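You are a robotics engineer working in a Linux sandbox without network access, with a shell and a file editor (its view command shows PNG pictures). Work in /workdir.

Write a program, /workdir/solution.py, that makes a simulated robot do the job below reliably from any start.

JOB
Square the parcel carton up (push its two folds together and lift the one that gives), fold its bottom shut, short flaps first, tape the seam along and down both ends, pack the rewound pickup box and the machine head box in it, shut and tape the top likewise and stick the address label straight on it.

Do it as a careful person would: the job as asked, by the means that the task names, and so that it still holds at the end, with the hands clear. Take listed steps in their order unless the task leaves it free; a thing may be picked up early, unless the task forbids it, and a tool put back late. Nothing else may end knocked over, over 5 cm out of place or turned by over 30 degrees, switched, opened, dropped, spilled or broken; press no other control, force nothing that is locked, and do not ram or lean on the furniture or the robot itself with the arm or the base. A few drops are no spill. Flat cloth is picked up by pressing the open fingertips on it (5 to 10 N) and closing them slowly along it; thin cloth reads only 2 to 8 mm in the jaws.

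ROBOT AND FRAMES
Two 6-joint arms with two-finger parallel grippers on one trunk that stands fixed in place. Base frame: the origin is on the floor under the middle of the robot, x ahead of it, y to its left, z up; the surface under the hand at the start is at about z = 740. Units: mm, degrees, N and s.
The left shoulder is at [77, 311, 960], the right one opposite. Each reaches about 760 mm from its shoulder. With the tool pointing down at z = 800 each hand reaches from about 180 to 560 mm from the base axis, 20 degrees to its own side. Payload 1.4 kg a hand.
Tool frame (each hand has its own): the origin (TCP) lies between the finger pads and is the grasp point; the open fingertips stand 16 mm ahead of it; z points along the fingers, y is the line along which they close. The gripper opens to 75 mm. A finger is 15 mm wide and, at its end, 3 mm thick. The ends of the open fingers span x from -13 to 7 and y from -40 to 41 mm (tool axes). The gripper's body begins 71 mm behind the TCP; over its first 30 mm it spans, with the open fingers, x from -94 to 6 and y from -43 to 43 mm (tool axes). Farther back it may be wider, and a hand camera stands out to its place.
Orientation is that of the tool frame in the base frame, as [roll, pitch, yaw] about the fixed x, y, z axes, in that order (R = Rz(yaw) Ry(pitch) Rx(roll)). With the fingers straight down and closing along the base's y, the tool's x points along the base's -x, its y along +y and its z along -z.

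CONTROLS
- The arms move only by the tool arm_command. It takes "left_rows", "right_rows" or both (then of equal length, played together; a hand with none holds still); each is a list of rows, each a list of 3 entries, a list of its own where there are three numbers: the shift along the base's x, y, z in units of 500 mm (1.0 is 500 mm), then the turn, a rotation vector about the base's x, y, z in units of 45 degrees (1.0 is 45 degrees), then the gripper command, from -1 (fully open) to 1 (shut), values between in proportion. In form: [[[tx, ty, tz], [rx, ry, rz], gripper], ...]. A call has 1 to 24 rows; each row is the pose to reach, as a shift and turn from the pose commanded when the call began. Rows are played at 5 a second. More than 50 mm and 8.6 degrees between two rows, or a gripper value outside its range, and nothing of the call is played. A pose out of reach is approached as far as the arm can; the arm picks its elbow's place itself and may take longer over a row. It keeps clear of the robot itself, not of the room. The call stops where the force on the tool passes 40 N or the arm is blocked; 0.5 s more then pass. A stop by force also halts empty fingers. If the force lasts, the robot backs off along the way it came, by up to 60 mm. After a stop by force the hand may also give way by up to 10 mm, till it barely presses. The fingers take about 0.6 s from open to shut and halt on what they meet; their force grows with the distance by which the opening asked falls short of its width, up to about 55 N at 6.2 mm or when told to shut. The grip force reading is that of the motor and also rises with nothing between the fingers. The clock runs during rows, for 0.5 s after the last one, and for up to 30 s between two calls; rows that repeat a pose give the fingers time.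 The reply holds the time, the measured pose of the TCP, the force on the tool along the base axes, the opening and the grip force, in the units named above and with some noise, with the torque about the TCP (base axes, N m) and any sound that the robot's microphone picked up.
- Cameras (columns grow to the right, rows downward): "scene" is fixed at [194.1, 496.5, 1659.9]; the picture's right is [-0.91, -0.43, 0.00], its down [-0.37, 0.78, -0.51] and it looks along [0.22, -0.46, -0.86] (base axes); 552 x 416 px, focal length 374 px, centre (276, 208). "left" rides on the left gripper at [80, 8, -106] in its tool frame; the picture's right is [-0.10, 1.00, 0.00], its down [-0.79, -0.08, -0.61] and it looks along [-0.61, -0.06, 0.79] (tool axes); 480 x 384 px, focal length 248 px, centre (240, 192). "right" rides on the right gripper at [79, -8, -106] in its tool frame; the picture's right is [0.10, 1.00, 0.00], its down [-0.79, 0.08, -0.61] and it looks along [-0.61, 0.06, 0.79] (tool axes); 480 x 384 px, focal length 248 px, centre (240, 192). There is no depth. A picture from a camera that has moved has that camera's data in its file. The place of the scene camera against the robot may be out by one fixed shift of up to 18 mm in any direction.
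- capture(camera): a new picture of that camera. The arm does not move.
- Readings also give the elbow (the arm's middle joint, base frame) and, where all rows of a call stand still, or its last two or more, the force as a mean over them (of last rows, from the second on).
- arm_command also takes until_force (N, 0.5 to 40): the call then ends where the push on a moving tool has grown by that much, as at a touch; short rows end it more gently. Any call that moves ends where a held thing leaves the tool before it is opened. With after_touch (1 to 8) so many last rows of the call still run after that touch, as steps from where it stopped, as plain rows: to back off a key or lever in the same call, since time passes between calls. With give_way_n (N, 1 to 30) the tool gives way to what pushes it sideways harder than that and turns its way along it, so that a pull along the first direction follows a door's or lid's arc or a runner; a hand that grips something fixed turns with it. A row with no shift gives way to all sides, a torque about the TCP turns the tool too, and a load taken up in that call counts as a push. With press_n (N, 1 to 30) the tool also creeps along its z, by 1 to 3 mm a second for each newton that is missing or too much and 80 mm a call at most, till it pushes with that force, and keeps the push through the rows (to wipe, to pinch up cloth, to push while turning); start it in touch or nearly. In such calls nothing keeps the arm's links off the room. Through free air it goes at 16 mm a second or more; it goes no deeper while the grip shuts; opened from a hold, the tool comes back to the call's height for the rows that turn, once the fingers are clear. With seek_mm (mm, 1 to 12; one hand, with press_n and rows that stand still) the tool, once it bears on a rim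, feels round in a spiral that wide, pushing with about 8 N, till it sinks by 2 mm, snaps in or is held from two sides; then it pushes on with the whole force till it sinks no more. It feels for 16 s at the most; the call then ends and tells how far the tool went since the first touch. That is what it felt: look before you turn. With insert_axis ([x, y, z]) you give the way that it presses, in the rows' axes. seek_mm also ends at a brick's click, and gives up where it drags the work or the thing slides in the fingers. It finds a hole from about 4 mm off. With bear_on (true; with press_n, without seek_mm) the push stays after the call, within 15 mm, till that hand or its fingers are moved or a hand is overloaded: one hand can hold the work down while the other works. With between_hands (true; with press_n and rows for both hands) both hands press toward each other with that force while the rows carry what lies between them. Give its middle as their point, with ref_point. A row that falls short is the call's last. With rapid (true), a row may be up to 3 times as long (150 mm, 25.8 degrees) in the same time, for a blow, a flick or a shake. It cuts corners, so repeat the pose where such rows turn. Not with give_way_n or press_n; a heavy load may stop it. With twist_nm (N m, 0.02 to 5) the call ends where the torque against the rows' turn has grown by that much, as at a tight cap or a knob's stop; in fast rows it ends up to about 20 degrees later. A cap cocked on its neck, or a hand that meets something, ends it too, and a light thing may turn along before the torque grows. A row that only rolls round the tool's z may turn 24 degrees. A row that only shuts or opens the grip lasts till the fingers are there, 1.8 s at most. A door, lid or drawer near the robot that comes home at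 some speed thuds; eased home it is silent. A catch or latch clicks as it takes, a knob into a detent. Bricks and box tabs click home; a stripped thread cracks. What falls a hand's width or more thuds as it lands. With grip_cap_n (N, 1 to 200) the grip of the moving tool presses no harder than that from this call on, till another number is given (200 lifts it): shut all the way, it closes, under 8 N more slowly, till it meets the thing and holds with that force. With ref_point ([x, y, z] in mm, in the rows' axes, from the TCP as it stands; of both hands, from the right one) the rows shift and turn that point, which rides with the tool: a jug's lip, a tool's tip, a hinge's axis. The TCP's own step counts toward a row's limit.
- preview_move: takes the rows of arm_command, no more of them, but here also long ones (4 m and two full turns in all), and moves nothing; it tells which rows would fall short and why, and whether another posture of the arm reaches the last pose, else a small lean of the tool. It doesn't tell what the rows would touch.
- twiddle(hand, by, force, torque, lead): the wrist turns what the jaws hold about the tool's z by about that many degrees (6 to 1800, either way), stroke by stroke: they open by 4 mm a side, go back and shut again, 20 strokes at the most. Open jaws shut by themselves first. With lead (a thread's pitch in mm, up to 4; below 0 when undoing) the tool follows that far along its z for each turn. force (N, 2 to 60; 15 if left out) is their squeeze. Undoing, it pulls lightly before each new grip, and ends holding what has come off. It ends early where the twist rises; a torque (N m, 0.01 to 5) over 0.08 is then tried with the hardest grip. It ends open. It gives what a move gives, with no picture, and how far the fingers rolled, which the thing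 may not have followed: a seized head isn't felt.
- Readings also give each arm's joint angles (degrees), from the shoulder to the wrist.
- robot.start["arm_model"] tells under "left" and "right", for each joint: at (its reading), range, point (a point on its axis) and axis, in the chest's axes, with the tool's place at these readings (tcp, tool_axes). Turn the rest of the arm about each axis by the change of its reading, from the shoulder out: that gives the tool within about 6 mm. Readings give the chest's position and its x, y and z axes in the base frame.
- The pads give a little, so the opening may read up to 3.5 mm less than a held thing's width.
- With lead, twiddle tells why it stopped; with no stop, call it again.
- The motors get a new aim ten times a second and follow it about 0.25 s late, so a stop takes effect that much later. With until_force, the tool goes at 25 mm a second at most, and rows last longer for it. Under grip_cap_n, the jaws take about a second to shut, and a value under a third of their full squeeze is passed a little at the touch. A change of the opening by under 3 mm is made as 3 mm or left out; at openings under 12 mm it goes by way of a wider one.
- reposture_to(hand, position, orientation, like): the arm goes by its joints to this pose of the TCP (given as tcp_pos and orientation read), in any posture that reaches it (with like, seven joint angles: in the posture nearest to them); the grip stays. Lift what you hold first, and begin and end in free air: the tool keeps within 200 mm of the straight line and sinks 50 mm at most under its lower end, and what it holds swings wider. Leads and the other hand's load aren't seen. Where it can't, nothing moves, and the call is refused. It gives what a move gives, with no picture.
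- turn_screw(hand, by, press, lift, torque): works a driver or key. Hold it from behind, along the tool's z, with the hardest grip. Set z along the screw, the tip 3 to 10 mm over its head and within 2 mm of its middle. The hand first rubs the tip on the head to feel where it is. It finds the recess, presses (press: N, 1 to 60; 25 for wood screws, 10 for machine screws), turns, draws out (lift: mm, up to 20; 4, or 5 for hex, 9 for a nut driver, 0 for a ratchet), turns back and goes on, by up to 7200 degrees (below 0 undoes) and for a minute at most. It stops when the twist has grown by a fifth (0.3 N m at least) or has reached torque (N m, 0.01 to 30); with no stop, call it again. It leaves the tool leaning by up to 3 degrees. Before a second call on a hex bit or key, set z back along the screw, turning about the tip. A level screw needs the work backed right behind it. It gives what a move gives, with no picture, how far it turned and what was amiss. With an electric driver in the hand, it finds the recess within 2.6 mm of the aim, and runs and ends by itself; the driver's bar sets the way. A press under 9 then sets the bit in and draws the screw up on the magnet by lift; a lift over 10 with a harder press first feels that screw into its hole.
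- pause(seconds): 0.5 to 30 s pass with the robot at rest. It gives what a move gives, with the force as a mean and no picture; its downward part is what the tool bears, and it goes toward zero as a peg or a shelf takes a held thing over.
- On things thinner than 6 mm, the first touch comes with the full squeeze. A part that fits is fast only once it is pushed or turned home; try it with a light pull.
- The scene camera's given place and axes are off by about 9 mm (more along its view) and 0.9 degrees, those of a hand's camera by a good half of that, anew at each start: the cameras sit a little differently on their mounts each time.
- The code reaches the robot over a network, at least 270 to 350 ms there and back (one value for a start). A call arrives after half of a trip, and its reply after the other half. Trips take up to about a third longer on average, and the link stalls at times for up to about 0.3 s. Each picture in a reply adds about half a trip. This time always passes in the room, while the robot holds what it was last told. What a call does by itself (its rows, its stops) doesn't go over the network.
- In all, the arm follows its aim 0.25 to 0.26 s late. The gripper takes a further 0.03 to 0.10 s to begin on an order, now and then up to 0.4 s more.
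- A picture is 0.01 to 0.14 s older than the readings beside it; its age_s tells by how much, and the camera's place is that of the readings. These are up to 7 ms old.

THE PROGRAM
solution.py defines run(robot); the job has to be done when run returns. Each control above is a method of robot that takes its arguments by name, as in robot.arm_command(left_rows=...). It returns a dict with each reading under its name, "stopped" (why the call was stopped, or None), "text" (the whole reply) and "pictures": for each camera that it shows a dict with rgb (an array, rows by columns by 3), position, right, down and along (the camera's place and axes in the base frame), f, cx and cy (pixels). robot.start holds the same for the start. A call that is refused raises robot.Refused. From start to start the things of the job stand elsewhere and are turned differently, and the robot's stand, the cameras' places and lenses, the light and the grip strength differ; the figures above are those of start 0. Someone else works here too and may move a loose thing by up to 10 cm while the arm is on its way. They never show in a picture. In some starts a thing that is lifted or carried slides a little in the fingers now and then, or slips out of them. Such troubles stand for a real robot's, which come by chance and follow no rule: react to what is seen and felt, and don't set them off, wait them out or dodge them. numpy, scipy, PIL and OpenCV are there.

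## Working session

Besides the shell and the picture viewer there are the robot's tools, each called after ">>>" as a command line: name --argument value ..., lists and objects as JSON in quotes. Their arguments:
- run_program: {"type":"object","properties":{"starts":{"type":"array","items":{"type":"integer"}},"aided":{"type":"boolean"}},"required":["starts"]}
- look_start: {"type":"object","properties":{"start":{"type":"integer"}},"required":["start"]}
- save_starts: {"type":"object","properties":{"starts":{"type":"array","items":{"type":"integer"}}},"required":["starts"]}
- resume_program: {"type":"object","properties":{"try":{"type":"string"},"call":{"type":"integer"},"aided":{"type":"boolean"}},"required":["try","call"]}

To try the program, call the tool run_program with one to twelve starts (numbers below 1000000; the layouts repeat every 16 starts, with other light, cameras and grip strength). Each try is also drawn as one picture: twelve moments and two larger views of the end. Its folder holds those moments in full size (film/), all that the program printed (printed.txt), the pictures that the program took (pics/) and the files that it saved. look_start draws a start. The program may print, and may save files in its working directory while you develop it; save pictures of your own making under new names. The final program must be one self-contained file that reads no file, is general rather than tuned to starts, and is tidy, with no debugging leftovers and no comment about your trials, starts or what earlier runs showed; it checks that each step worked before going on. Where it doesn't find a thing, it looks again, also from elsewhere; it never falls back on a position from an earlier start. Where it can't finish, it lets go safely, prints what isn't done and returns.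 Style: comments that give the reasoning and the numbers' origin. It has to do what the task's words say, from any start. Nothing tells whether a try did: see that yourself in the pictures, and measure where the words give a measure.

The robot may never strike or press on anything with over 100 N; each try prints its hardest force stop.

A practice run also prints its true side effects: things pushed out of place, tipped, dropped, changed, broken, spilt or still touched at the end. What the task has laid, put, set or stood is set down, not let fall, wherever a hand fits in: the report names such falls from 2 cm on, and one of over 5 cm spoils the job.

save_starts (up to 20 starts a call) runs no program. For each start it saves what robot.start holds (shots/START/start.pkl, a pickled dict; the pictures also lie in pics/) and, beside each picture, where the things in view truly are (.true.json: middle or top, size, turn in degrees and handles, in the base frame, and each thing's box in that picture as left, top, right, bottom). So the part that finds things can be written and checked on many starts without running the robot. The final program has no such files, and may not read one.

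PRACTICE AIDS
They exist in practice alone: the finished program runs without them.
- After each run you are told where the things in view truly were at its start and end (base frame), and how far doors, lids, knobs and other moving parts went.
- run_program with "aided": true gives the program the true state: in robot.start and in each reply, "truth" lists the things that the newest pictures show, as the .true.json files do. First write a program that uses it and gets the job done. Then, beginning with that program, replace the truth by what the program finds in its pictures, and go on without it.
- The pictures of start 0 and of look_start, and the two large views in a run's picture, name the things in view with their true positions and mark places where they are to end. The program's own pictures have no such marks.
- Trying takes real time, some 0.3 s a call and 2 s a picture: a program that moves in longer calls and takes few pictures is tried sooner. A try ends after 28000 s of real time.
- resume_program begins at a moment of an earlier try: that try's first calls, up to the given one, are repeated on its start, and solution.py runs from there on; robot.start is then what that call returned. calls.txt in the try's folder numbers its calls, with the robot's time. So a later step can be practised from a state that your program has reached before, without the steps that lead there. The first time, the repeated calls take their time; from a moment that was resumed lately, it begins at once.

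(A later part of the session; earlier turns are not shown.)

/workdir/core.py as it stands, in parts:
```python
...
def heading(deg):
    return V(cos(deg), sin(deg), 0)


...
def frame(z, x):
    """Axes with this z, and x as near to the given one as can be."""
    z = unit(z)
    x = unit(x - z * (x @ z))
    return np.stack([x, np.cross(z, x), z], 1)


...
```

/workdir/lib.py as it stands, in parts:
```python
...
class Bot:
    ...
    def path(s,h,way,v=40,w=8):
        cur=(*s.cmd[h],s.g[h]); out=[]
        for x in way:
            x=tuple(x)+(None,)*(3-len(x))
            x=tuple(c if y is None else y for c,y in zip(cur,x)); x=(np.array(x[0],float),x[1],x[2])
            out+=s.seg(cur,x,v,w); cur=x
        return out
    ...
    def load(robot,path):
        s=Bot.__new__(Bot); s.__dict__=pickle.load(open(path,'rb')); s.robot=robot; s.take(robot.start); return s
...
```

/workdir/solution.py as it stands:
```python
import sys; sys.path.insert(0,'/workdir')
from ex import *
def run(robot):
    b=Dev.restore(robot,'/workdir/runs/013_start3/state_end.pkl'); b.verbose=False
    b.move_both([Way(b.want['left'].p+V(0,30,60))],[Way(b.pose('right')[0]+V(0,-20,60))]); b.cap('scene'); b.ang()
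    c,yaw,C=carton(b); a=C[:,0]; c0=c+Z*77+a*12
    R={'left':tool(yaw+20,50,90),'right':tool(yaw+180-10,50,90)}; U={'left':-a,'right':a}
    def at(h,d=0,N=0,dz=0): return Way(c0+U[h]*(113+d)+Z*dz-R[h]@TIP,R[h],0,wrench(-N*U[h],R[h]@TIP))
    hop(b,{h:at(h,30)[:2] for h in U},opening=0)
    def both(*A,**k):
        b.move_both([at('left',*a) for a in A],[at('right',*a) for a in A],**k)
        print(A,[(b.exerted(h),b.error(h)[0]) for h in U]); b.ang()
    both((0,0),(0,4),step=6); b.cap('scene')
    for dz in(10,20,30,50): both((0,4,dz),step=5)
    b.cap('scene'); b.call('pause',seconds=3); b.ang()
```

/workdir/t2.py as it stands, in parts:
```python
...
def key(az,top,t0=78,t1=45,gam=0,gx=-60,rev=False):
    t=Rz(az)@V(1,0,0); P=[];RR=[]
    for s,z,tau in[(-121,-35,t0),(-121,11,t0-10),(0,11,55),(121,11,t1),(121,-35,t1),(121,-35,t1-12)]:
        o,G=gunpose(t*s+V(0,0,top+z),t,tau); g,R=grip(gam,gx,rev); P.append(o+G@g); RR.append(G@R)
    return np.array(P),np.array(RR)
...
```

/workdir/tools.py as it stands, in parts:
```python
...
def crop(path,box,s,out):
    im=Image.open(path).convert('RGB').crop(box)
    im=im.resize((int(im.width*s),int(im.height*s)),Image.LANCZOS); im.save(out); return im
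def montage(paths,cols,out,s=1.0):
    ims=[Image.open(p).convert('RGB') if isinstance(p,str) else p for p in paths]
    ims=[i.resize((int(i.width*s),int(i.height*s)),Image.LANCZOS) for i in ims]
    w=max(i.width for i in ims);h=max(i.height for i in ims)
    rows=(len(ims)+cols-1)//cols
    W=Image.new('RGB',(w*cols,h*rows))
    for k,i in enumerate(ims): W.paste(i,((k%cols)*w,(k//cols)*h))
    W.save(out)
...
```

View /workdir/start0/pics/000_scene.png

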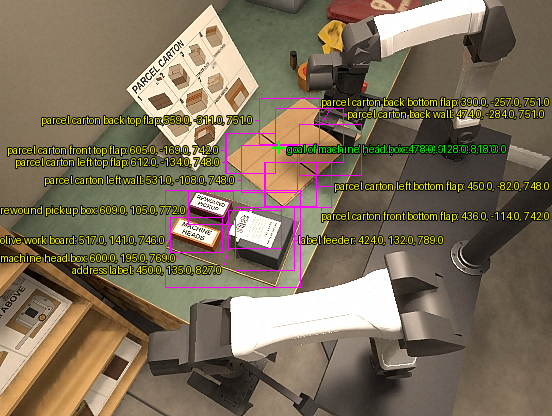

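```bash
cd /workdir; ls runs/002_start3/pics runs/003_start3/pics runs/004_start3/pics | head -70; cat shots/3/pics/000_scene.true.json 2>/dev/null | head -c 6000 || ls shots/3
```

```text
runs/002_start3/pics:
000_left.json
000_left.png
000_right.json
000_right.png
000_scene.json
000_scene.png
003_right.json
003_right.png
007_right.json
007_right.png
008_scene.json
008_scene.png

runs/003_start3/pics:
000_left.json
000_left.png
000_right.json
000_right.png
000_scene.json
000_scene.png
003_right.json
003_right.png
005_right.json
005_right.png
008_right.json
008_right.png
011_left.json
011_left.png
013_left.json
013_left.png
016_left.json
016_left.png

runs/004_start3/pics:
000_left.json
000_left.png
000_right.json
000_right.png
000_scene.json
000_scene.png
004_left.json
004_left.png
006_left.json
006_left.png
010_left.json
010_left.png
012_left.json
012_left.png
015_right.json
015_right.png
017_right.json
017_right.png
019_right.json
019_right.png
024_right.json
024_right.png
028_left.json
028_left.png
029_scene.json
029_scene.png
{"time_s": 0.0, "things": [{"name": "parcel carton", "centre": [375.0, -42.0, 742.0], "size": [220.0, 101.0, 4.0], "yaw": -99.0, "tilt": 0, "foot_top_z": [740.0, 743.0]}, {"name": "rewound pickup box", "centre": [441.0, 300.0, 772.0], "size": [110.0, 52.0, 40.0], "yaw": 10.0, "tilt": 0, "foot_top_z": [752.0, 792.0], "box": [148, 219, 169, 234]}, {"name": "parcel carton inside", "top": [331.0, -35.0, 818.0], "size": [208.0, 138.0], "yaw": -99.0}, {"name": "machine head box", "centre": [458.0, 211.0, 769.0], "size": [125.0, 50.0, 35.0], "yaw": 10.0, "tilt": 0, "foot_top_z": [752.0, 787.0], "box": [183, 178, 211, 229]}, {"name": "address label", "centre": [602.0, 283.0, 827.0], "size": [76.0, 114.0, 0.0], "yaw": -80.0, "tilt": 0, "foot_top_z": [826.0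, 828.0], "box": [139, 104, 181, 147]}, {"name": "parcel carton front bottom flap", "centre": [288.0, -28.0, 742.0], "handles": [[264.0, 12.0, 742.0]], "moves": "turns", "axis": [0.16, 0.99, 0.0], "pivot": [325.0, -34.0, 742.0], "now": 0.0, "shut_open": [90.0, 0.0], "box": [254, 264, 357, 305]}, {"name": "parcel carton left bottom flap", "centre": [297.0, 6.0, 748.0], "handles": [[264.0, -13.0, 749.0]], "moves": "turns", "axis": [-0.16, -0.99, 0.03], "pivot": [335.0, 0.0, 748.0], "now": 0.0, "shut_open": [90.0, 0.0], "box": [254, 252, 328, 297]}, {"name": "parcel carton left wall", "centre": [381.0, -7.0, 748.0], "moves": "turns", "axis": [-0.99, 0.16, 0.0], "pivot": [369.0, -81.0, 749.0], "now": 2.0, "shut_open": [90.0, 0.0], "box": [258, 210, 332, 262]}, {"name": "parcel carton back bottom flap", "centre": [264.0, -176.0, 751.0], "handles": [[229.0, -206.0, 751.0]], "moves": "turns", "axis": [-0.16, -0.99, 0.0], "pivot": [302.0, -182.0, 751.0], "now": 0.0, "shut_open": [90.0, 0.0], "box": [326, 263, 432, 315]}, {"name": "parcel carton back wall", "centre": [352.0, -190.0, 751.0], "moves": "turns", "axis": [-0.99, 0.16, 0.0], "pivot": [334.0, -298.0, 749.0], "now": 178.0, "shut_open": [90.0, 0.0], "box": [328, 217, 436, 279]}, {"name": "parcel carton front top flap", "centre": [463.0, -56.0, 742.0], "handles": [[492.0, -60.0, 742.0]], "moves": "turns", "axis": [-0.16, -0.99, 0.0], "pivot": [425.0, -50.0, 742.0], "now": 0.0, "shut_open": [90.0, 0.0], "box": [272, 177, 338, 217]}, {"name": "parcel carton left top flap", "centre": [465.0, -20.0, 748.0], "handles": [[494.0, -25.0, 748.0]], "moves": "turns", "axis": [0.16, 0.99, -0.03], "pivot": [427.0, -14.0, 748.0], "now": 0.0, "shut_open": [90.0, 0.0], "box": [267, 178, 335, 217]}, {"name": "parcel carton back top flap",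 "centre": [439.0, -204.0, 751.0], "handles": [[469.0, -208.0, 751.0]], "moves": "turns", "axis": [0.16, 0.99, 0.0], "pivot": [402.0, -198.0, 751.0], "now": 0.0, "shut_open": [90.0, 0.0], "box": [335, 197, 434, 232]}, {"name": "olive work board", "centre": [536.0, 271.0, 746.0], "size": [200.0, 320.0, 12.0], "yaw": -80.0, "tilt": 0, "foot_top_z": [740.0, 752.0], "box": [130, 101, 226, 246]}, {"name": "label feeder", "centre": [628.0, 288.0, 789.0], "size": [120.0, 118.0, 75.0], "yaw": -80.0, "tilt": 0, "foot_top_z": [752.0, 827.0], "box": [128, 88, 194, 150]}, {"name": "red tape gun", "centre": [434.0, -450.0, 769.0], "size": [307.0, 125.0, 58.0], "yaw": -22.0, "tilt": 0, "foot_top_z": [740.0, 798.0], "handles": [[341.0, -431.0, 769.0]], "box": [474, 150, 549, 214]}]}
```

```bash
cd /workdir; python -c "
from tools import *
montage(['runs/002_start3/pics/003_right.png','runs/002_start3/pics/007_right.png'],2,'v/a.png',1.5)"
```

```text
(no output)
```

View /workdir/v/a.png

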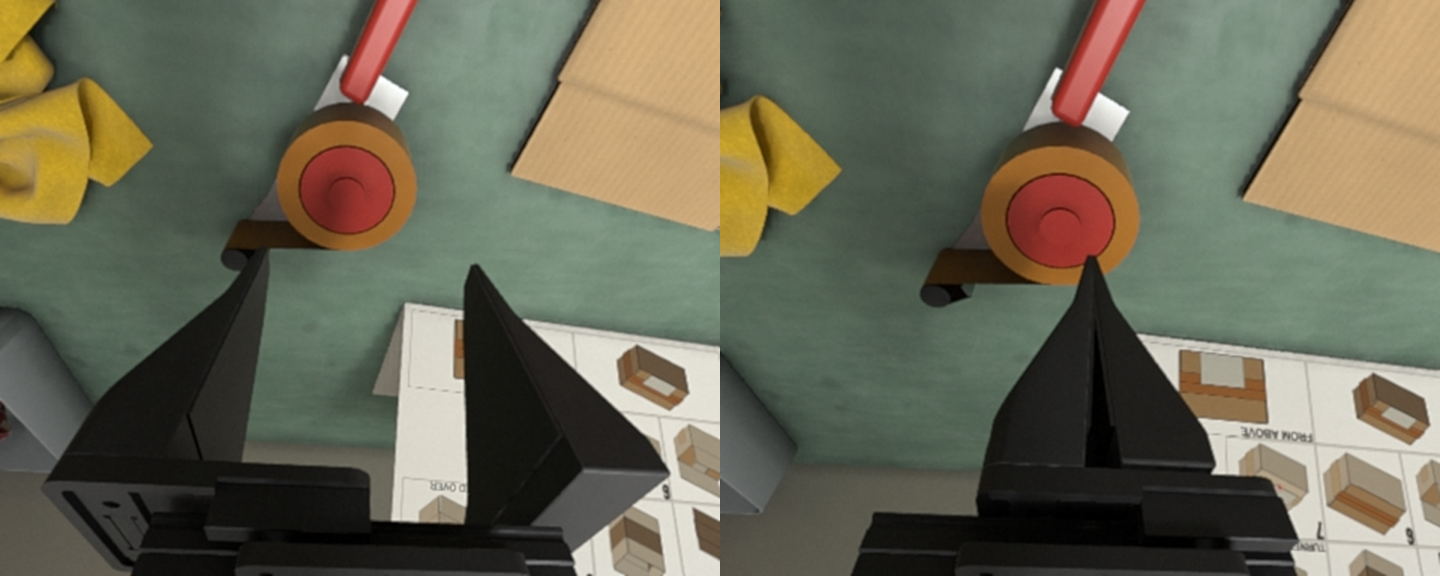

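```bash
cd /workdir; python -c "
from tools import *
import glob
f=sorted(glob.glob('runs/003_start3/pics/*.png'))[3:]+sorted(glob.glob('runs/004_start3/pics/*.png'))[3:]
from PIL import ImageDraw
ims=[]
for p in f:
    im=Image.open(p).convert('RGB').resize((240,192)); ImageDraw.Draw(im).text((3,3),p[5:8]+p.split('/')[-1][:-4],fill=(255,255,0)); ims.append(im)
montage(ims,6,'v/a.png',1)"
```

```text
(no output)
```

View /workdir/v/a.png

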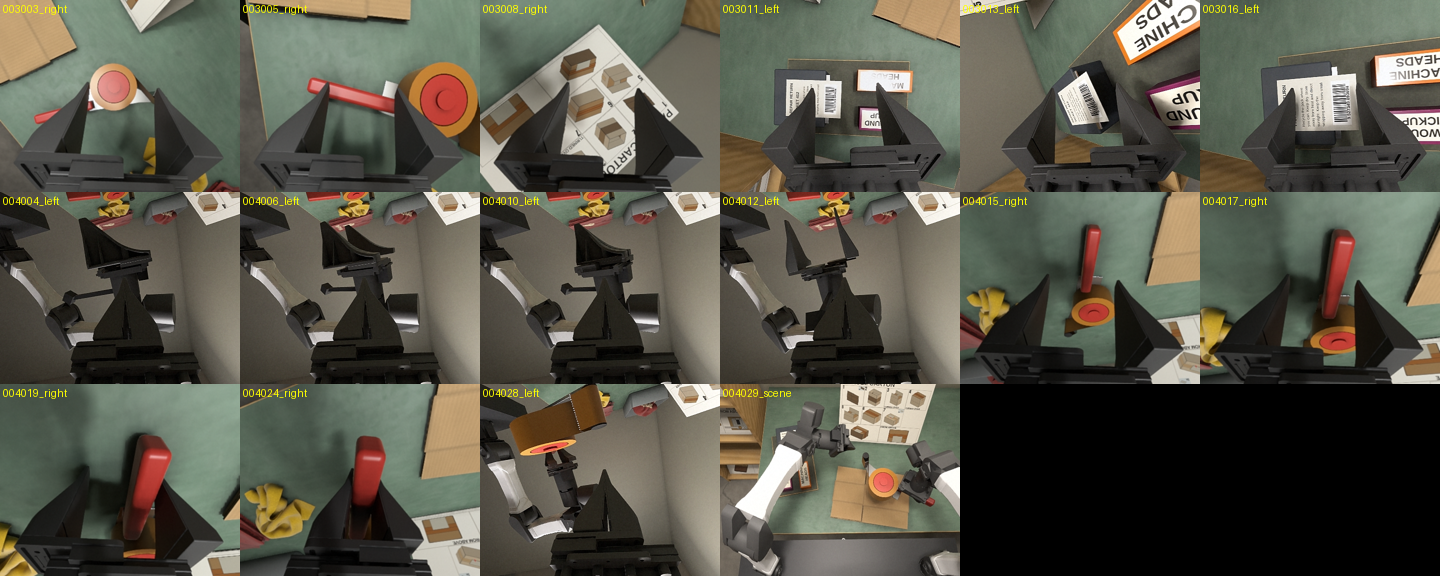

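```bash
cd /workdir; python -c "
from tools import *
ims=[]
for k in range(16):
    im=Image.open(f'shots/{k}/pics/000_scene.png').convert('RGB').resize((345,260)); ims.append(im)
montage(ims,4,'v/a.png',1)"
```

```text
(no output)
```

View /workdir/v/a.png

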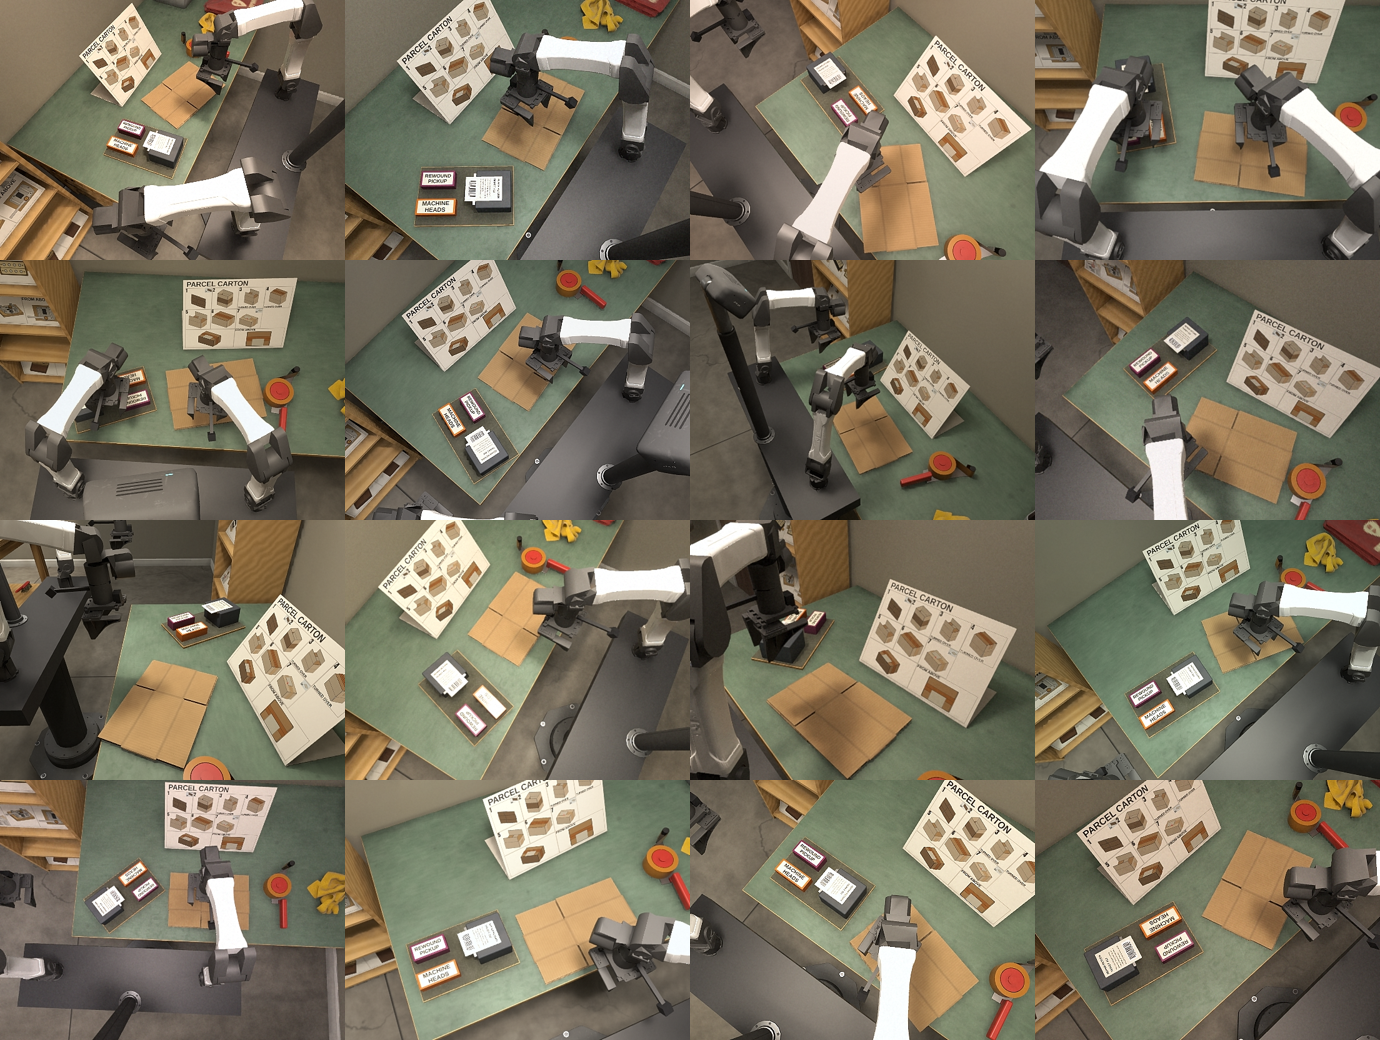

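```bash
cd /workdir; python -c "
from tools import *
a=crop('shots/10/pics/000_scene.png',(280,90,530,330),3,'v/b.png')
b=crop('shots/7/pics/000_scene.png',(295,75,552,290),3,'v/b.png')
montage([a,b],2,'v/a.png',1)"
```

```text
(no output)
```

View /workdir/v/a.png

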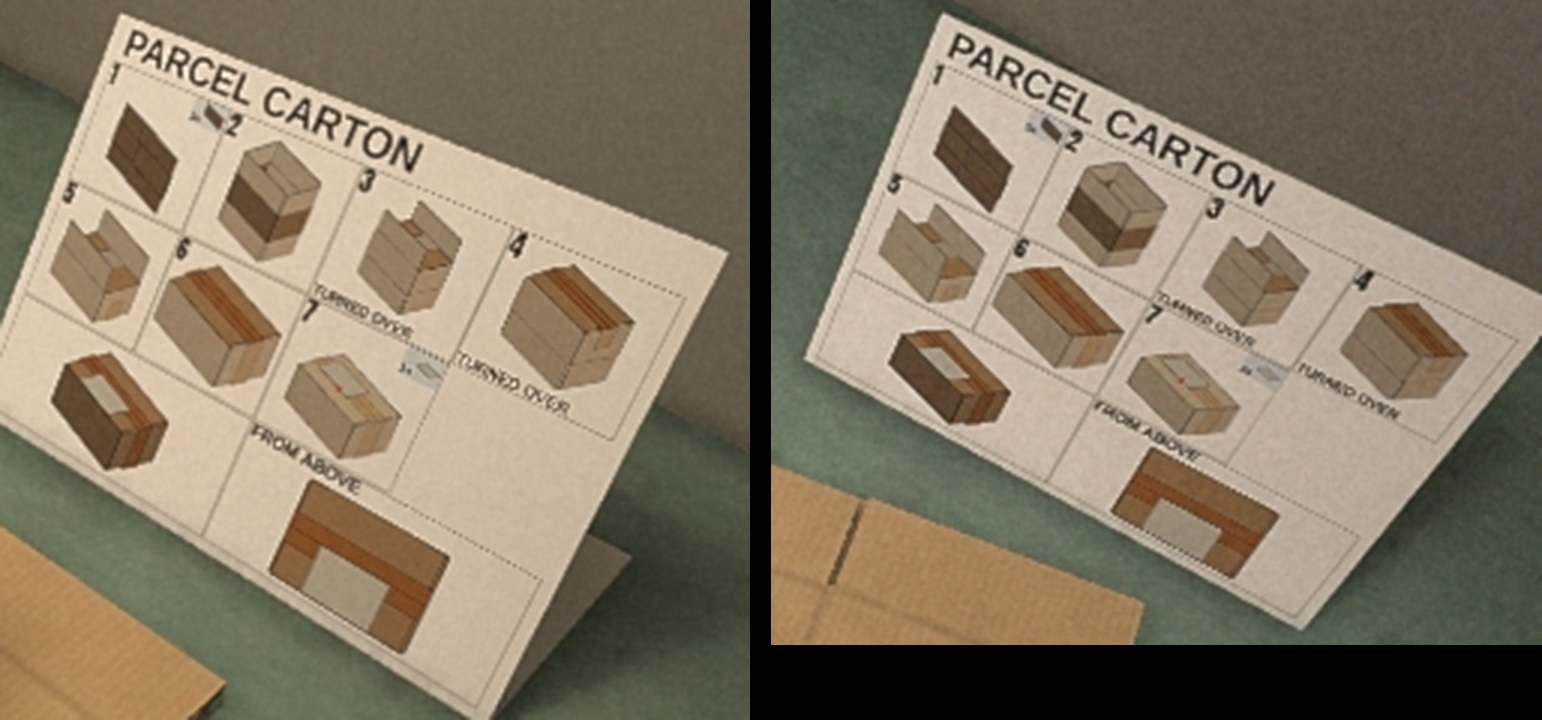

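```bash
cd /workdir; cat t.py; echo ----; cat t2.py; echo ----; cat runs/014_start3/solution.py; echo ----; cat runs/017_start3/solution.py
```

```text
from kin import *
# gun frame origin at roller centre
def gunpose(roller,trav,tau):
    t=unit(trav); Z=V(0,0,1); x=-(t*np.cos(np.radians(tau))+Z*np.sin(np.radians(tau)))
    y=-t*np.sin(np.radians(tau))+Z*np.cos(np.radians(tau))
    return roller,np.stack([x,y,np.cross(x,y)],1)
def grip(gam,gx,rev=False):
    R=rot([0,1,0],-gam)@DOWN@Rz(180 if rev else 0); return V(gx-142,34.5,0),R
def margin(c,az,top,gam,gx,rev,t0=80,t1=40):
    t=Rz(az)@V(1,0,0); c=V(c[0],c[1],0); P=[];RR=[]
    for s,z,tau in[(-135,-40,t0),(-121,11,t0-15),(0,11,45),(121,11,t1),(121,-45,t1),(135,-45,t1+25)]:
        o,G=gunpose(c+t*s+V(0,0,top+z),t,tau); g,R=grip(gam,gx,rev); P.append(o+G@g); RR.append(G@R)
    q,m,L=ik('right',np.array(P),np.array(RR)); return m.min(),q[m.argmin()]
if __name__=='__main__':
  for rev in(False,True):
    for top in(917,845):
        print('rev',rev,'top',top)
        for c in[(330,-200),(330,-50),(400,-200),(400,-50),(480,-200),(480,-50)]:
            out=[]
            for gam in(-20,0,20,40):
                res=[(margin(c,az,top,gam,-60,rev)[0],az) for az in range(0,360,5)]
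                ok=[az for m,az in res if m>3]
                out.append(f"g{gam}: best {max(res)[0]:.0f}@{max(res)[1]} ok {ok[:1]}..{ok[-1:]} n{len(ok)}")
            print(c,' | '.join(out))
----
from t import *
import itertools
def key(az,top,t0=78,t1=45,gam=0,gx=-60,rev=False):
    t=Rz(az)@V(1,0,0); P=[];RR=[]
    for s,z,tau in[(-121,-35,t0),(-121,11,t0-10),(0,11,55),(121,11,t1),(121,-35,t1),(121,-35,t1-12)]:
        o,G=gunpose(t*s+V(0,0,top+z),t,tau); g,R=grip(gam,gx,rev); P.append(o+G@g); RR.append(G@R)
    return np.array(P),np.array(RR)
cs=np.array([(x,y,0) for x in range(320,521,40) for y in range(-320,121,40)],float)
if __name__=='__main__':
 for rev in(False,True):
  for top in (845,917):
   for gam in(0,15,30,45,60):
    row=[]
    for az in range(120,241,15):
        P,RR=key(az,top,gam=gam,rev=rev,gx=-55)
        q,m,L=ik('right',P[None]+cs[:,None],np.broadcast_to(RR,(len(cs),)+RR.shape)); m=m.min(1); i=m.argmax()
        row.append(f"{az}:{m[i]:.0f}@{cs[i,0]:.0f},{cs[i,1]:.0f}({(m>8).sum()})")
    print('rev' if rev else 'def',top,gam,' '.join(row))
----
import sys; sys.path.insert(0,'/workdir')
from lib import *
from kin import *
from t import gunpose,grip
def run(robot):
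    b=Bot(robot); Z=V(0,0,1)
    g=b.truth['red tape gun']; G=Rz(g['yaw']); o=np.array(g['centre'])+G@V(142,-51.5,0)
    gp,gR=grip(28,-70)
    p,R=o+G@gp,G@gR
    b.via('right',[(p+V(0,0,150),R),(p-R[:,2]*40,R)]); b.go('right',p+R[:,2]*6,v=12)
    b.go('right',g=1); b.rel('right',[0,0,0]); b.cap('right'); b.save('grip')
    gp=G.T@(b.pose('right')[0]-o); gR=G.T@b.pose('right')[1]; print(gp)
    b.rel('right',[0,0,170],v=25)
    def T(P,tau):
        o,G=gunpose(np.array(P,float),V(-1,0,0),tau); return o+G@gp,G@gR
    x=aim(b,'left',V(400,110,860),V(420,-100,770),10); jmove(b,'left',x[1],x[2],q=x[3],g=1)
    jmove(b,'right',*T((470,-100,850),45)); b.cap('left'); b.cap('scene'); b.cap('right'); print(b.truth['red tape gun'])
    b.go('right',*T((470,-100,800),45),v=20); b.cap('left'); b.save('above')
----
import sys; sys.path.insert(0,'/workdir')
from lib import *
from kin import *
from t import gunpose,grip
def run(robot):
    b=Bot.load(robot,'/workdir/runs/014_start3/state_above.pkl'); Z=V(0,0,1)
    watch(b,'left',(440,80,860),(410,-100,760),up=(-1,0,0))
    def rep():
        b.cap('left'); t=b.truth['red tape gun']; print('   gun',t['centre'],t['foot_top_z'],t['handles'],b.truth['parcel carton inside']['top'],b.r['right_torque'],[l for l in b.r['text'].split('\n') if not l.startswith(('left_','right','chest','time'))], set(b.truth)-old)
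    old=set(b.truth)
    b.rel('right',[-15,-20,-15],v=10)
    def press(d,a):
        p,R=b.cmd['right']; b.go('right',p+V(0,0,-d),rot([0,1,0],a)@R,v=3)
    press(25,5); rep(); press(15,5); rep(); press(12,4); rep(); b.save('touch')
    b.rel('right',[-30,0,0],v=5); rep()
    b.rel('right',[-30,0,0],v=5); rep(); b.save('drag')
    press(-90,-14); rep()
```

```bash
cd /workdir; python - <<'E'
import json,numpy as np
for k in range(16):
    T={t['name']:t for t in json.load(open(f'shots/{k}/pics/000_scene.true.json'))['things']}
    for c in('left','right'):
        for t in json.load(open(f'shots/{k}/pics/000_{c}.true.json'))['things']: T.setdefault(t['name'],t)
    s=f'{k:2d} '
    for n,a in(('parcel carton','C'),('red tape gun','G'),('olive work board','B'),('label feeder','F'),('address label','L'),('rewound pickup box','P'),('machine head box','M')):
        t=T.get(n); s+=f"{a}({t['centre'][0]:.0f},{t['centre'][1]:.0f},{t['yaw']:.0f}) " if t else f'{a}- '
    print(s,[ (n[:8],t['centre'][:2],t.get('yaw')) for n,t in T.items() if not n.startswith(('parcel','red tape','olive','label','address','rewound','machine'))])
E
```

```text
 0 C- G- B(517,141,96) F(424,132,96) L(450,135,96) P(609,105,-174) M(600,195,-174)  []
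 1 C- G- B(428,94,126) F(353,40,126) L(374,55,126) P(526,109,-144) M(473,182,-144)  [('carton l', [738.0, -289.0], -91.0)]
 2 C- G- B(498,157,-4) F(504,249,-4) L(502,223,-4) P(447,72,86) M(537,66,86)  []
 3 C(375,-42,-99) G(434,-450,-22) B(536,271,-80) F(628,288,-80) L(602,283,-80) P(441,300,10) M(458,211,10)  []
 4 C(458,-96,-78) G(441,-420,-7) B(425,242,21) F(392,329,21) L(401,305,21) P(414,144,111) M(498,176,111)  []
 5 C- G- B(434,165,72) F(345,194,72) L(370,186,72) P(504,95,162) M(531,181,162)  []
 6 C(381,-53,-95) G- B(512,260,-84) F(605,269,-84) L(579,266,-84) P(420,296,6) M(429,206,6)  [('carton l', [691.0, -92.0], -88.0)]
 7 C(463,-60,-76) G- B- F- L(679,261,-98) P(531,327,-8) M(519,238,-8)  []
 8 C- G- B- F- L(752,162,-62) P(594,130,28) M(635,50,28)  []
 9 C(551,-177,-94) G- B- F- L(617,121,-105) P(479,205,-15) M(455,118,-15)  []
10 C- G- B- F(434,195,123) L(456,210,123) P(610,256,-147) M(561,332,-147)  []
11 C- G- B(454,218,172) F(441,126,172) L(445,152,172) P(510,299,-98) M(421,311,-98)  []
12 C- G(428,-630,0) B(398,73,41) F(337,143,41) L(354,124,41) P(421,-23,131) M(490,36,131)  [('carton l', [728.0, -310.0], -90.0)]
13 C(493,-21,-90) G- B- F(561,201,180) L(561,227,180) P(606,382,-90) M(516,382,-90)  []
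14 C- G- B(436,182,179) F(434,89,179) L(435,115,179) P(482,269,-91) M(393,271,-91)  []
15 C(468,-90,-68) G- B- F(593,361,-10) L(588,335,-10) P(516,191,80) M(604,175,80)  []
```

```bash
cd /workdir; cat tab.py | head -40; python tab.py | cut -c1-260 | head -40
```

```text
import json,glob,pickle
for i in range(16):
    th={}
    for c in ('scene','left','right'):
        for t in json.load(open(f'shots/{i}/pics/000_{c}.true.json'))['things']:
            th[t['name']]=t
    d=pickle.load(open(f'shots/{i}/start.pkl','rb'))
    print('---',i,d['left_tcp_pos'],d['right_tcp_pos'],d['chest position'],'cam',[round(float(x)) for x in d['pictures']['scene']['position']],round(d['pictures']['scene']['f']))
    for n,t in th.items():
        if 'flap' in n or 'wall' in n:
            if i not in (3,12): continue
        t=dict(t); t.pop('box',0); t.pop('name')
        if i not in (3,12):
            if 'board' in n: continue
            print('  ',n,t.get('centre',t.get('top')),t.get('size'),t.get('yaw'))
        else: print('  ',n,t)
--- 0 [263.7, 457.5, 968.1] [304.1, -137.5, 969.5] [0.2, -0.0, 959.9] cam [194, 496, 1660] 374
   rewound pickup box [609.0, 105.0, 772.0] [110.0, 52.0, 40.0] -174.0
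   parcel carton inside [478.0, -128.0, 818.0] [208.0, 138.0] -108.0
   machine head box [600.0, 195.0, 769.0] [125.0, 50.0, 35.0] -174.0
   address label [450.0, 135.0, 827.0] [76.0, 114.0, 0.0] 96.0
   label feeder [424.0, 132.0, 789.0] [120.0, 118.0, 75.0] 96.0
--- 1 [286.0, 423.5, 966.1] [344.7, -193.0, 969.4] [0.1, 0.0, 960.1] cam [151, 199, 1790] 503
   rewound pickup box [526.0, 109.0, 772.0] [110.0, 52.0, 40.0] -144.0
   parcel carton inside [356.0, -224.0, 818.0] [208.0, 138.0] -83.0
   machine head box [473.0, 182.0, 769.0] [125.0, 50.0, 35.0] -144.0
   address label [374.0, 55.0, 827.0] [76.0, 114.0, 0.0] 126.0
   label feeder [353.0, 40.0, 789.0] [120.0, 118.0, 75.0] 126.0
   carton leaflet [738.0, -289.0, 873.0] [420.0, 193.0, 265.0] -91.0
--- 2 [283.4, 431.8, 968.4] [286.6, -172.1, 990.7] [-0.0, -0.1, 960.2] cam [217, -311, 1796] 454
   rewound pickup box [447.0, 72.0, 772.0] [110.0, 52.0, 40.0] 86.0
   parcel carton inside [395.0, -196.0, 818.0] [208.0, 138.0] -125.0
   machine head box [537.0, 66.0, 769.0] [125.0, 50.0, 35.0] 86.0
   address label [502.0, 223.0, 827.0] [76.0, 114.0, 0.0] -4.0
   label feeder [504.0, 249.0, 789.0] [120.0, 118.0, 75.0] -4.0
--- 3 [327.7, 223.2, 969.5] [322.0, -91.1, 969.1] [-0.0, -0.1, 960.1] cam [96, 63, 1733] 472
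   parcel carton {'centre': [375.0, -42.0, 742.0], 'size': [220.0, 101.0, 4.0], 'yaw': -99.0, 'tilt': 0, 'foot_top_z': [740.0, 743.0]}
   rewound pickup box {'centre': [441.0, 300.0, 772.0], 'size': [110.0, 52.0, 40.0], 'yaw': 10.0, 'tilt': 0, 'foot_top_z': [752.0, 792.0]}
   parcel carton inside {'top': [331.0, -35.0, 818.0], 'size': [208.0, 138.0], 'yaw': -99.0}
   machine head box {'centre': [458.0, 211.0, 769.0], 'size': [125.0, 50.0, 35.0], 'yaw': 10.0, 'tilt': 0, 'foot_top_z': [752.0, 787.0]}
   address label {'centre': [602.0, 283.0, 827.0], 'size': [76.0, 114.0, 0.0], 'yaw': -80.0, 'tilt': 0, 'foot_top_z': [826.0, 828.0]}
   parcel carton front bottom flap {'centre': [288.0, -28.0, 742.0], 'handles': [[264.0, 12.0, 742.0]], 'moves': 'turns', 'axis': [0.16, 0.99, 0.0], 'pivot': [325.0, -34.0, 742.0], 'now': 0.0, 'shut_open': [90.0, 0.0]}
   parcel carton left bottom flap {'centre': [297.0, 6.0, 748.0], 'handles': [[264.0, -13.0, 749.0]], 'moves': 'turns', 'axis': [-0.16, -0.99, 0.03], 'pivot': [335.0, 0.0, 748.0], 'now': 0.0, 'shut_open': [90.0, 0.0]}
   parcel carton left wall {'centre': [381.0, -7.0, 748.0], 'moves': 'turns', 'axis': [-0.99, 0.16, 0.0], 'pivot': [369.0, -81.0, 749.0], 'now': 2.0, 'shut_open': [90.0, 0.0]}
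   parcel carton back bottom flap {'centre': [264.0, -176.0, 751.0], 'handles': [[229.0, -206.0, 751.0]], 'moves': 'turns', 'axis': [-0.16, -0.99, 0.0], 'pivot': [302.0, -182.0, 751.0], 'now': 0.0, 'shut_open': [90.0, 0.0]}
   parcel carton back wall {'centre': [352.0, -190.0, 751.0], 'moves': 'turns', 'axis': [-0.99, 0.16, 0.0], 'pivot': [334.0, -298.0, 749.0], 'now': 178.0, 'shut_open': [90.0, 0.0]}
   parcel carton front top flap {'centre': [463.0, -56.0, 742.0], 'handles': [[492.0, -60.0, 742.0]], 'moves': 'turns', 'axis': [-0.16, -0.99, 0.0], 'pivot': [425.0, -50.0, 742.0], 'now': 0.0, 'shut_open': [90.0, 0.0]}
   parcel carton left top flap {'centre': [465.0, -20.0, 748.0], 'handles': [[494.0, -25.0, 748.0]], 'moves': 'turns', 'axis': [0.16, 0.99, -0.03], 'pivot': [427.0, -14.0, 748.0], 'now': 0.0, 'shut_open': [90.0, 0.0]}
   parcel carton back top flap {'centre': [439.0, -204.0, 751.0], 'handles': [[469.0, -208.0, 751.0]], 'moves': 'turns', 'axis': [0.16, 0.99, 0.0], 'pivot': [402.0, -198.0, 751.0], 'now': 0.0, 'shut_open': [90.0, 0.0]}
   olive work board {'centre': [536.0, 271.0, 746.0], 'size': [200.0, 320.0, 12.0], 'yaw': -80.0, 'tilt': 0, 'foot_top_z': [740.0, 752.0]}
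   label feeder {'centre': [628.0, 288.0, 789.0], 'size': [120.0, 118.0, 75.0], 'yaw': -80.0, 'tilt': 0, 'foot_top_z': [752.0, 827.0]}
   red tape gun {'centre': [434.0, -450.0, 769.0], 'size': [307.0, 125.0, 58.0], 'yaw': -22.0, 'tilt': 0, 'foot_top_z': [740.0, 798.0], 'handles': [[341.0, -431.0, 769.0]]}
--- 4 [284.5, 178.6, 1012.1] [304.8, -128.1, 969.6] [0.0, -0.2, 960.2] cam [-30, -44, 2098] 572
   parcel carton [458.0, -96.0, 742.0] [220.0, 101.0, 4.0] -78.0
   rewound pickup box [414.0, 144.0, 772.0] [110.0, 52.0, 40.0] 111.0
   parcel carton inside [414.0, -105.0, 818.0] [208.0, 138.0] -78.0
```

```bash
cd /workdir; cat >> ex.py <<'E'
L2,W2,H2,FL=110,75,50.5,76
CORN=np.array(list(itertools.product((-L2,L2),(-W2,W2),(-H2-FL,H2+FL))))
def rest(c,C,corners=CORN):
    return V(c[0],c[1],740-(corners@C.T)[:,2].min())
def pinch(c,C,beta,s,sg,off=0,depth=20):
    F=C@exp(-X*beta); z=-F[:,2]*cos(s)+F[:,0]*sin(s)
    return c+C@V(off,W2-1.7,H2)+F[:,2]*(FL-depth),frame(z,sg*np.cross(F[:,1],z))
def tip_path(c0,yaw0,c1,yaw1,b0,s,sg,off=0):
    out=[]
    for t in np.linspace(0,1,16):
        a=heading(yaw0); C=exp(-a*90*t)@np.stack([a,Z,np.cross(a,Z)],1); 
        out.append(pinch(rest(c0+(c1-c0)*t*0+heading(yaw0+90)*60*t,C),C,b0*(1-t),s,sg,off))
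    cm=c0+heading(yaw0+90)*60
    for t in np.linspace(0,1,10)[1:]:
        C=Rz(yaw0+(yaw1-yaw0)*t); out.append(pinch(rest(cm+(c1-cm)*t,C),C,0,s,sg,off))
    return out
E
python - <<'E'
import sys; sys.path.insert(0,'/workdir')
from ex import *
for c0,y0 in[(V(370,-100,0),-98),(V(450,-200,0),-90),(V(550,-200,0),-94)]:
  for c1 in(V(420,-100,0),V(420,-200,0)):
    res=[]
    for b0,s,sg in itertools.product((0,15,30,45),range(-60,76,15),(1,-1)):
        P=tip_path(c0,y0,c1,-20,b0,s,sg); q,m,L=ik('left',np.array([p for p,R in P]),np.array([R for p,R in P]))
        res.append((round(m.min()),b0,s,sg,int(m.argmin())))
    print(c0,c1,sorted(res)[::-1][:6])
E
python - <<'E'
import sys; sys.path.insert(0,'/workdir')
from t2 import *
for top in(845,917):
  print(top)
  for az in(120,135,150,165,180):
    P,RR=key(az,top,gam=25,rev=True,gx=-55)
    print(az)
    for x in(340,400,460,520):
        cs=np.array([(x,y,0) for y in range(-350,101,50)],float)
        q,m,L=ik('right',P[None]+cs[:,None],np.broadcast_to(RR,(len(cs),)+RR.shape)); print('  ',x,m.min(1).round().astype(int))
E
```

```text
[ 370. -100.    0.] [ 420. -100.    0.] [(20, 45, 75, 1, 15), (14, 30, 75, 1, 0), (-2, 45, 60, 1, 15), (-2, 30, 60, 1, 15), (-2, 15, 60, 1, 15), (-5, 15, 75, 1, 0)]
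[ 370. -100.    0.] [ 420. -200.    0.] [(20, 45, 75, 1, 15), (14, 30, 75, 1, 0), (-2, 45, 60, 1, 15), (-2, 30, 60, 1, 15), (-2, 15, 60, 1, 15), (-5, 15, 75, 1, 0)]
[ 450. -200.    0.] [ 420. -100.    0.] [(-21, 45, 75, 1, 15), (-21, 30, 75, 1, 15), (-21, 15, 75, 1, 15), (-21, 0, 75, 1, 15), (-43, 45, 60, 1, 15), (-43, 30, 60, 1, 15)]
[ 450. -200.    0.] [ 420. -200.    0.] [(-21, 45, 75, 1, 15), (-21, 30, 75, 1, 15), (-21, 15, 75, 1, 15), (-21, 0, 75, 1, 15), (-43, 45, 60, 1, 15), (-43, 30, 60, 1, 15)]
[ 550. -200.    0.] [ 420. -100.    0.] [(-62, 45, 75, -1, 15), (-62, 30, 75, -1, 15), (-62, 15, 75, -1, 15), (-62, 0, 75, -1, 15), (-72, 45, 75, 1, 15), (-72, 30, 75, 1, 15)]
[ 550. -200.    0.] [ 420. -200.    0.] [(-62, 45, 75, -1, 15), (-62, 30, 75, -1, 15), (-62, 15, 75, -1, 15), (-62, 0, 75, -1, 15), (-72, 45, 75, 1, 15), (-72, 30, 75, 1, 15)]
845
120
   340 [ 12  12  13  13  13  13  13   6 -18 -42]
   400 [ 14  21  20  19  18  18  17  15 -10 -35]
   460 [ 15  26  29  27  25  24  22  16  -8 -33]
   520 [ 22  31  38  34  32  30  28  12 -12 -37]
135
   340 [12 11 13 14 15 17 17 18 19 10]
   400 [ 2  8 16 23 24 24 24 24 24 15]
   460 [-2  5 14 25 33 32 31 31 30 16]
   520 [ 2  9 18 28 39 41 39 37 35 13]
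150
   340 [-43 -19  10  14  17  21  23  25  26  28]
   400 [-46  -3   3   7  16  26  32  33  34  34]
   460 [-30  -3  -3   4  14  24  36  42  41  41]
   520 [-4 -5 -1  7 16 26 36 32 25 16]
165
   340 [-61 -42 -37  -7   9  13  20  29  32  34]
   400 [-38 -45 -20   0   0   5  14  25  36  43]
   460 [-48 -31 -31  -5  -3   3  13  24  29  20]
   520 [-53 -19  -7  -5  -1   6  12   9   3  -5]
180
   340 [-47 -55 -51 -46 -27   0   2   8  17  27]
   400 [-57 -55 -39 -41 -16  -3  -3   4  13  21]
   460 [-57 -43 -46 -39 -18  -5  -3   4   4  -3]
   520 [-59 -48 -53 -29 -22 -17 -16 -18 -22 -29]
917
120
   340 [ 12  12  13  13  13  13  13  -4 -27 -51]
   400 [ 23  21  20  19  18  18  17   4 -19 -43]
   460 [ 26  32  29  27  25  24  22   4 -18 -41]
   520 [ 31  39  38  34  32  30  20  -1 -23 -45]
135
   340 [-4 11 13 14 15 17 17 18 19 -2]
   400 [18 21 23 23 24 24 24 24 24  2]
   460 [14 18 25 34 33 32 31 31 24  2]
   520 [10 20 28 36 39 39 37 31 19 -2]
150
   340 [-61 -35  10  14  17  21  23  25  26  28]
   400 [-59  11  18  21  27  31  32  33  34  34]
   460 [-6  9 13 17 24 33 42 38 31 23]
   520 [-19  -6   5  13  17  19  18  14   8   0]
165
   340 [-61 -60 -53  -7   9  18  25  29  32  34]
   400 [-56 -62 -29  12  15  19  25  34  34  26]
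   460 [-48 -37  -7   8  13  17  20  17  11   3]
   520 [-53 -36 -24 -15  -8  -5  -5  -8 -13 -21]
180
   340 [-59 -55 -59 -63 -27   0  16  20  27  26]
   400 [-58 -55 -57 -57   2  10  13  17  12   4]
   460 [-57 -48 -46 -39 -13  -8  -6  -8 -12 -20]
   520 [-73 -63 -54 -45 -38 -34 -32 -34 -38 -44]
```

```bash
cd /workdir; python - <<'E'
import sys; sys.path.insert(0,'/workdir')
from ex import *
for c0,y0 in[(V(370,-100,0),-98),(V(450,-200,0),-90),(V(550,-200,0),-94),(V(420,-240,0),-125),(V(470,-120,0),-68)]:
  for c1 in(V(420,-100,0),V(420,-200,0)):
    res=[]
    for b0,s,sg in itertools.product((0,15,30,45),range(-60,76,15),(1,-1)):
        P=tip_path(c0,y0,c1,-40,b0,s,sg); q,m,L=ik('right',np.array([p for p,R in P]),np.array([R for p,R in P]))
        res.append((round(m.min()),b0,s,sg,int(m.argmin())))
    print(c0,c1,sorted(res)[::-1][:4],[r for r in sorted(res)[::-1] if r[1]<=15][:2])
E
```

```text
[ 370. -100.    0.] [ 420. -100.    0.] [(-17, 45, 0, -1, 23), (-17, 30, 0, -1, 23), (-17, 15, 0, -1, 23), (-17, 0, 0, -1, 23)] [(-17, 15, 0, -1, 23), (-17, 0, 0, -1, 23)]
[ 370. -100.    0.] [ 420. -200.    0.] [(-17, 45, 0, -1, 19), (-17, 45, -15, -1, 19), (-17, 30, 0, -1, 19), (-17, 30, -15, -1, 19)] [(-17, 15, 0, -1, 19), (-17, 15, -15, -1, 19)]
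[ 450. -200.    0.] [ 420. -100.    0.] [(-20, 45, -15, 1, 24), (-20, 30, -15, 1, 24), (-20, 15, -15, 1, 24), (-25, 45, 0, 1, 15)] [(-20, 15, -15, 1, 24), (-25, 15, 0, 1, 15)]
[ 450. -200.    0.] [ 420. -200.    0.] [(-24, 45, -15, 1, 24), (-24, 30, -15, 1, 24), (-24, 15, -15, 1, 24), (-25, 45, 0, 1, 15)] [(-24, 15, -15, 1, 24), (-25, 15, 0, 1, 15)]
[ 550. -200.    0.] [ 420. -100.    0.] [(-53, 45, -45, 1, 15), (-53, 45, -60, 1, 17), (-53, 30, -45, 1, 15), (-53, 30, -60, 1, 17)] [(-53, 15, -45, 1, 15), (-53, 15, -60, 1, 17)]
[ 550. -200.    0.] [ 420. -200.    0.] [(-53, 45, -45, 1, 16), (-53, 30, -45, 1, 16), (-53, 15, -45, 1, 16), (-53, 0, -45, 1, 16)] [(-53, 15, -45, 1, 16), (-53, 0, -45, 1, 16)]
[ 420. -240.    0.] [ 420. -100.    0.] [(-18, 45, 0, -1, 23), (-18, 30, 0, -1, 23), (-18, 15, 0, -1, 23), (-20, 15, -15, 1, 24)] [(-18, 15, 0, -1, 23), (-20, 15, -15, 1, 24)]
[ 420. -240.    0.] [ 420. -200.    0.] [(-12, 45, -15, -1, 21), (-12, 30, -15, -1, 21), (-12, 15, -15, -1, 21), (-18, 45, 0, -1, 19)] [(-12, 15, -15, -1, 21), (-18, 15, 0, -1, 19)]
[ 470. -120.    0.] [ 420. -100.    0.] [(-49, 45, -15, 1, 15), (-49, 45, -30, 1, 15), (-49, 30, -15, 1, 15), (-49, 30, -30, 1, 15)] [(-49, 15, -15, 1, 15), (-49, 15, -30, 1, 15)]
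[ 470. -120.    0.] [ 420. -200.    0.] [(-49, 45, -15, 1, 15), (-49, 45, -30, 1, 15), (-49, 30, -15, 1, 15), (-49, 30, -30, 1, 15)] [(-49, 15, -15, 1, 15), (-49, 15, -30, 1, 15)]
```

```bash
cd /workdir; cat >> ex.py <<'E'
def tip_path(c0,yaw0,c1,yaw1,b0,s,sg,off=0,b1=0):
    out=[]
    for t in np.linspace(0,1,19):
        k=np.clip(t*1.3-.1,0,1); a=heading(yaw0+(yaw1-yaw0)*k); C=exp(-a*90*t)@np.stack([a,Z,np.cross(a,Z)],1); 
        out.append(pinch(rest(c0+(c1-c0)*k,C),C,b0*(1-t)+b1*t,s,sg,off))
    return out
E
python - <<'E'
import sys; sys.path.insert(0,'/workdir')
from ex import *
for c0,y0,c1 in[(V(370,-100,0),-98,V(340,-150,0)),(V(450,-200,0),-90,V(390,-200,0)),(V(550,-200,0),-94,V(460,-200,0)),(V(420,-240,0),-125,V(360,-220,0)),(V(470,-120,0),-68,V(400,-150,0))]:
  for y1 in(-90,-70):
    res=[]
    for b0,s,sg,b1 in itertools.product((0,15,30,45),range(-60,76,15),(1,-1),(0,)):
        P=tip_path(c0,y0,c1,y1,b0,s,sg,0,b1); q,m,L=ik('right',np.array([p for p,R in P]),np.array([R for p,R in P]))
        res.append((round(m.min()),b0,s,sg,int(m.argmin())))
    print(c0,c1,sorted(res)[::-1][:4],[r for r in sorted(res)[::-1] if r[1]<=15][:2])
E
```

```text
[ 370. -100.    0.] [ 340. -150.    0.] [(21, 45, -30, -1, 18), (14, 45, -15, -1, 18), (14, 30, -15, -1, 18), (14, 15, -15, -1, 18)] [(14, 15, -15, -1, 18), (6, 15, 0, -1, 18)]
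[ 370. -100.    0.] [ 340. -150.    0.] [(8, 45, -15, -1, 18), (8, 45, -30, -1, 18), (8, 30, -15, -1, 18), (8, 30, -30, -1, 18)] [(8, 15, -15, -1, 18), (7, 15, 0, -1, 18)]
[ 450. -200.    0.] [ 390. -200.    0.] [(15, 45, -45, 1, 18), (15, 30, -45, 1, 0), (14, 45, -30, 1, 18), (13, 45, -60, 1, 18)] [(13, 15, -60, 1, 18), (8, 15, -45, 1, 0)]
[ 450. -200.    0.] [ 390. -200.    0.] [(4, 45, 15, -1, 18), (4, 45, 0, -1, 18), (4, 30, 15, -1, 18), (4, 30, 0, -1, 18)] [(4, 15, 15, -1, 18), (4, 15, 0, -1, 18)]
[ 550. -200.    0.] [ 460. -200.    0.] [(2, 45, -45, 1, 18), (2, 30, -45, 1, 18), (2, 15, -45, 1, 18), (1, 45, -60, 1, 18)] [(2, 15, -45, 1, 18), (1, 15, -60, 1, 18)]
[ 550. -200.    0.] [ 460. -200.    0.] [(-16, 45, 15, 1, 18), (-16, 45, 15, -1, 18), (-16, 30, 15, 1, 18), (-16, 30, 15, -1, 18)] [(-16, 15, 15, 1, 18), (-16, 15, 15, -1, 18)]
[ 420. -240.    0.] [ 360. -220.    0.] [(13, 45, -30, -1, 18), (13, 30, -30, -1, 18), (12, 45, -45, -1, 18), (11, 45, -15, -1, 18)] [(11, 15, -15, -1, 18), (9, 15, -30, -1, 0)]
[ 420. -240.    0.] [ 360. -220.    0.] [(9, 45, 15, -1, 18), (9, 45, 0, -1, 18), (9, 30, 15, -1, 18), (9, 30, 0, -1, 18)] [(9, 15, 15, -1, 0), (9, 15, 0, -1, 18)]
[ 470. -120.    0.] [ 400. -150.    0.] [(23, 45, -45, 1, 18), (23, 30, -45, 1, 18), (19, 45, -60, 1, 0), (17, 45, -30, 1, 18)] [(17, 15, -30, 1, 18), (17, 15, -45, 1, 0)]
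[ 470. -120.    0.] [ 400. -150.    0.] [(-1, 45, -15, 1, 18), (-1, 30, -15, 1, 18), (-1, 15, -15, 1, 18), (-2, 45, 0, 1, 18)] [(-1, 15, -15, 1, 18), (-2, 15, 0, 1, 18)]
```

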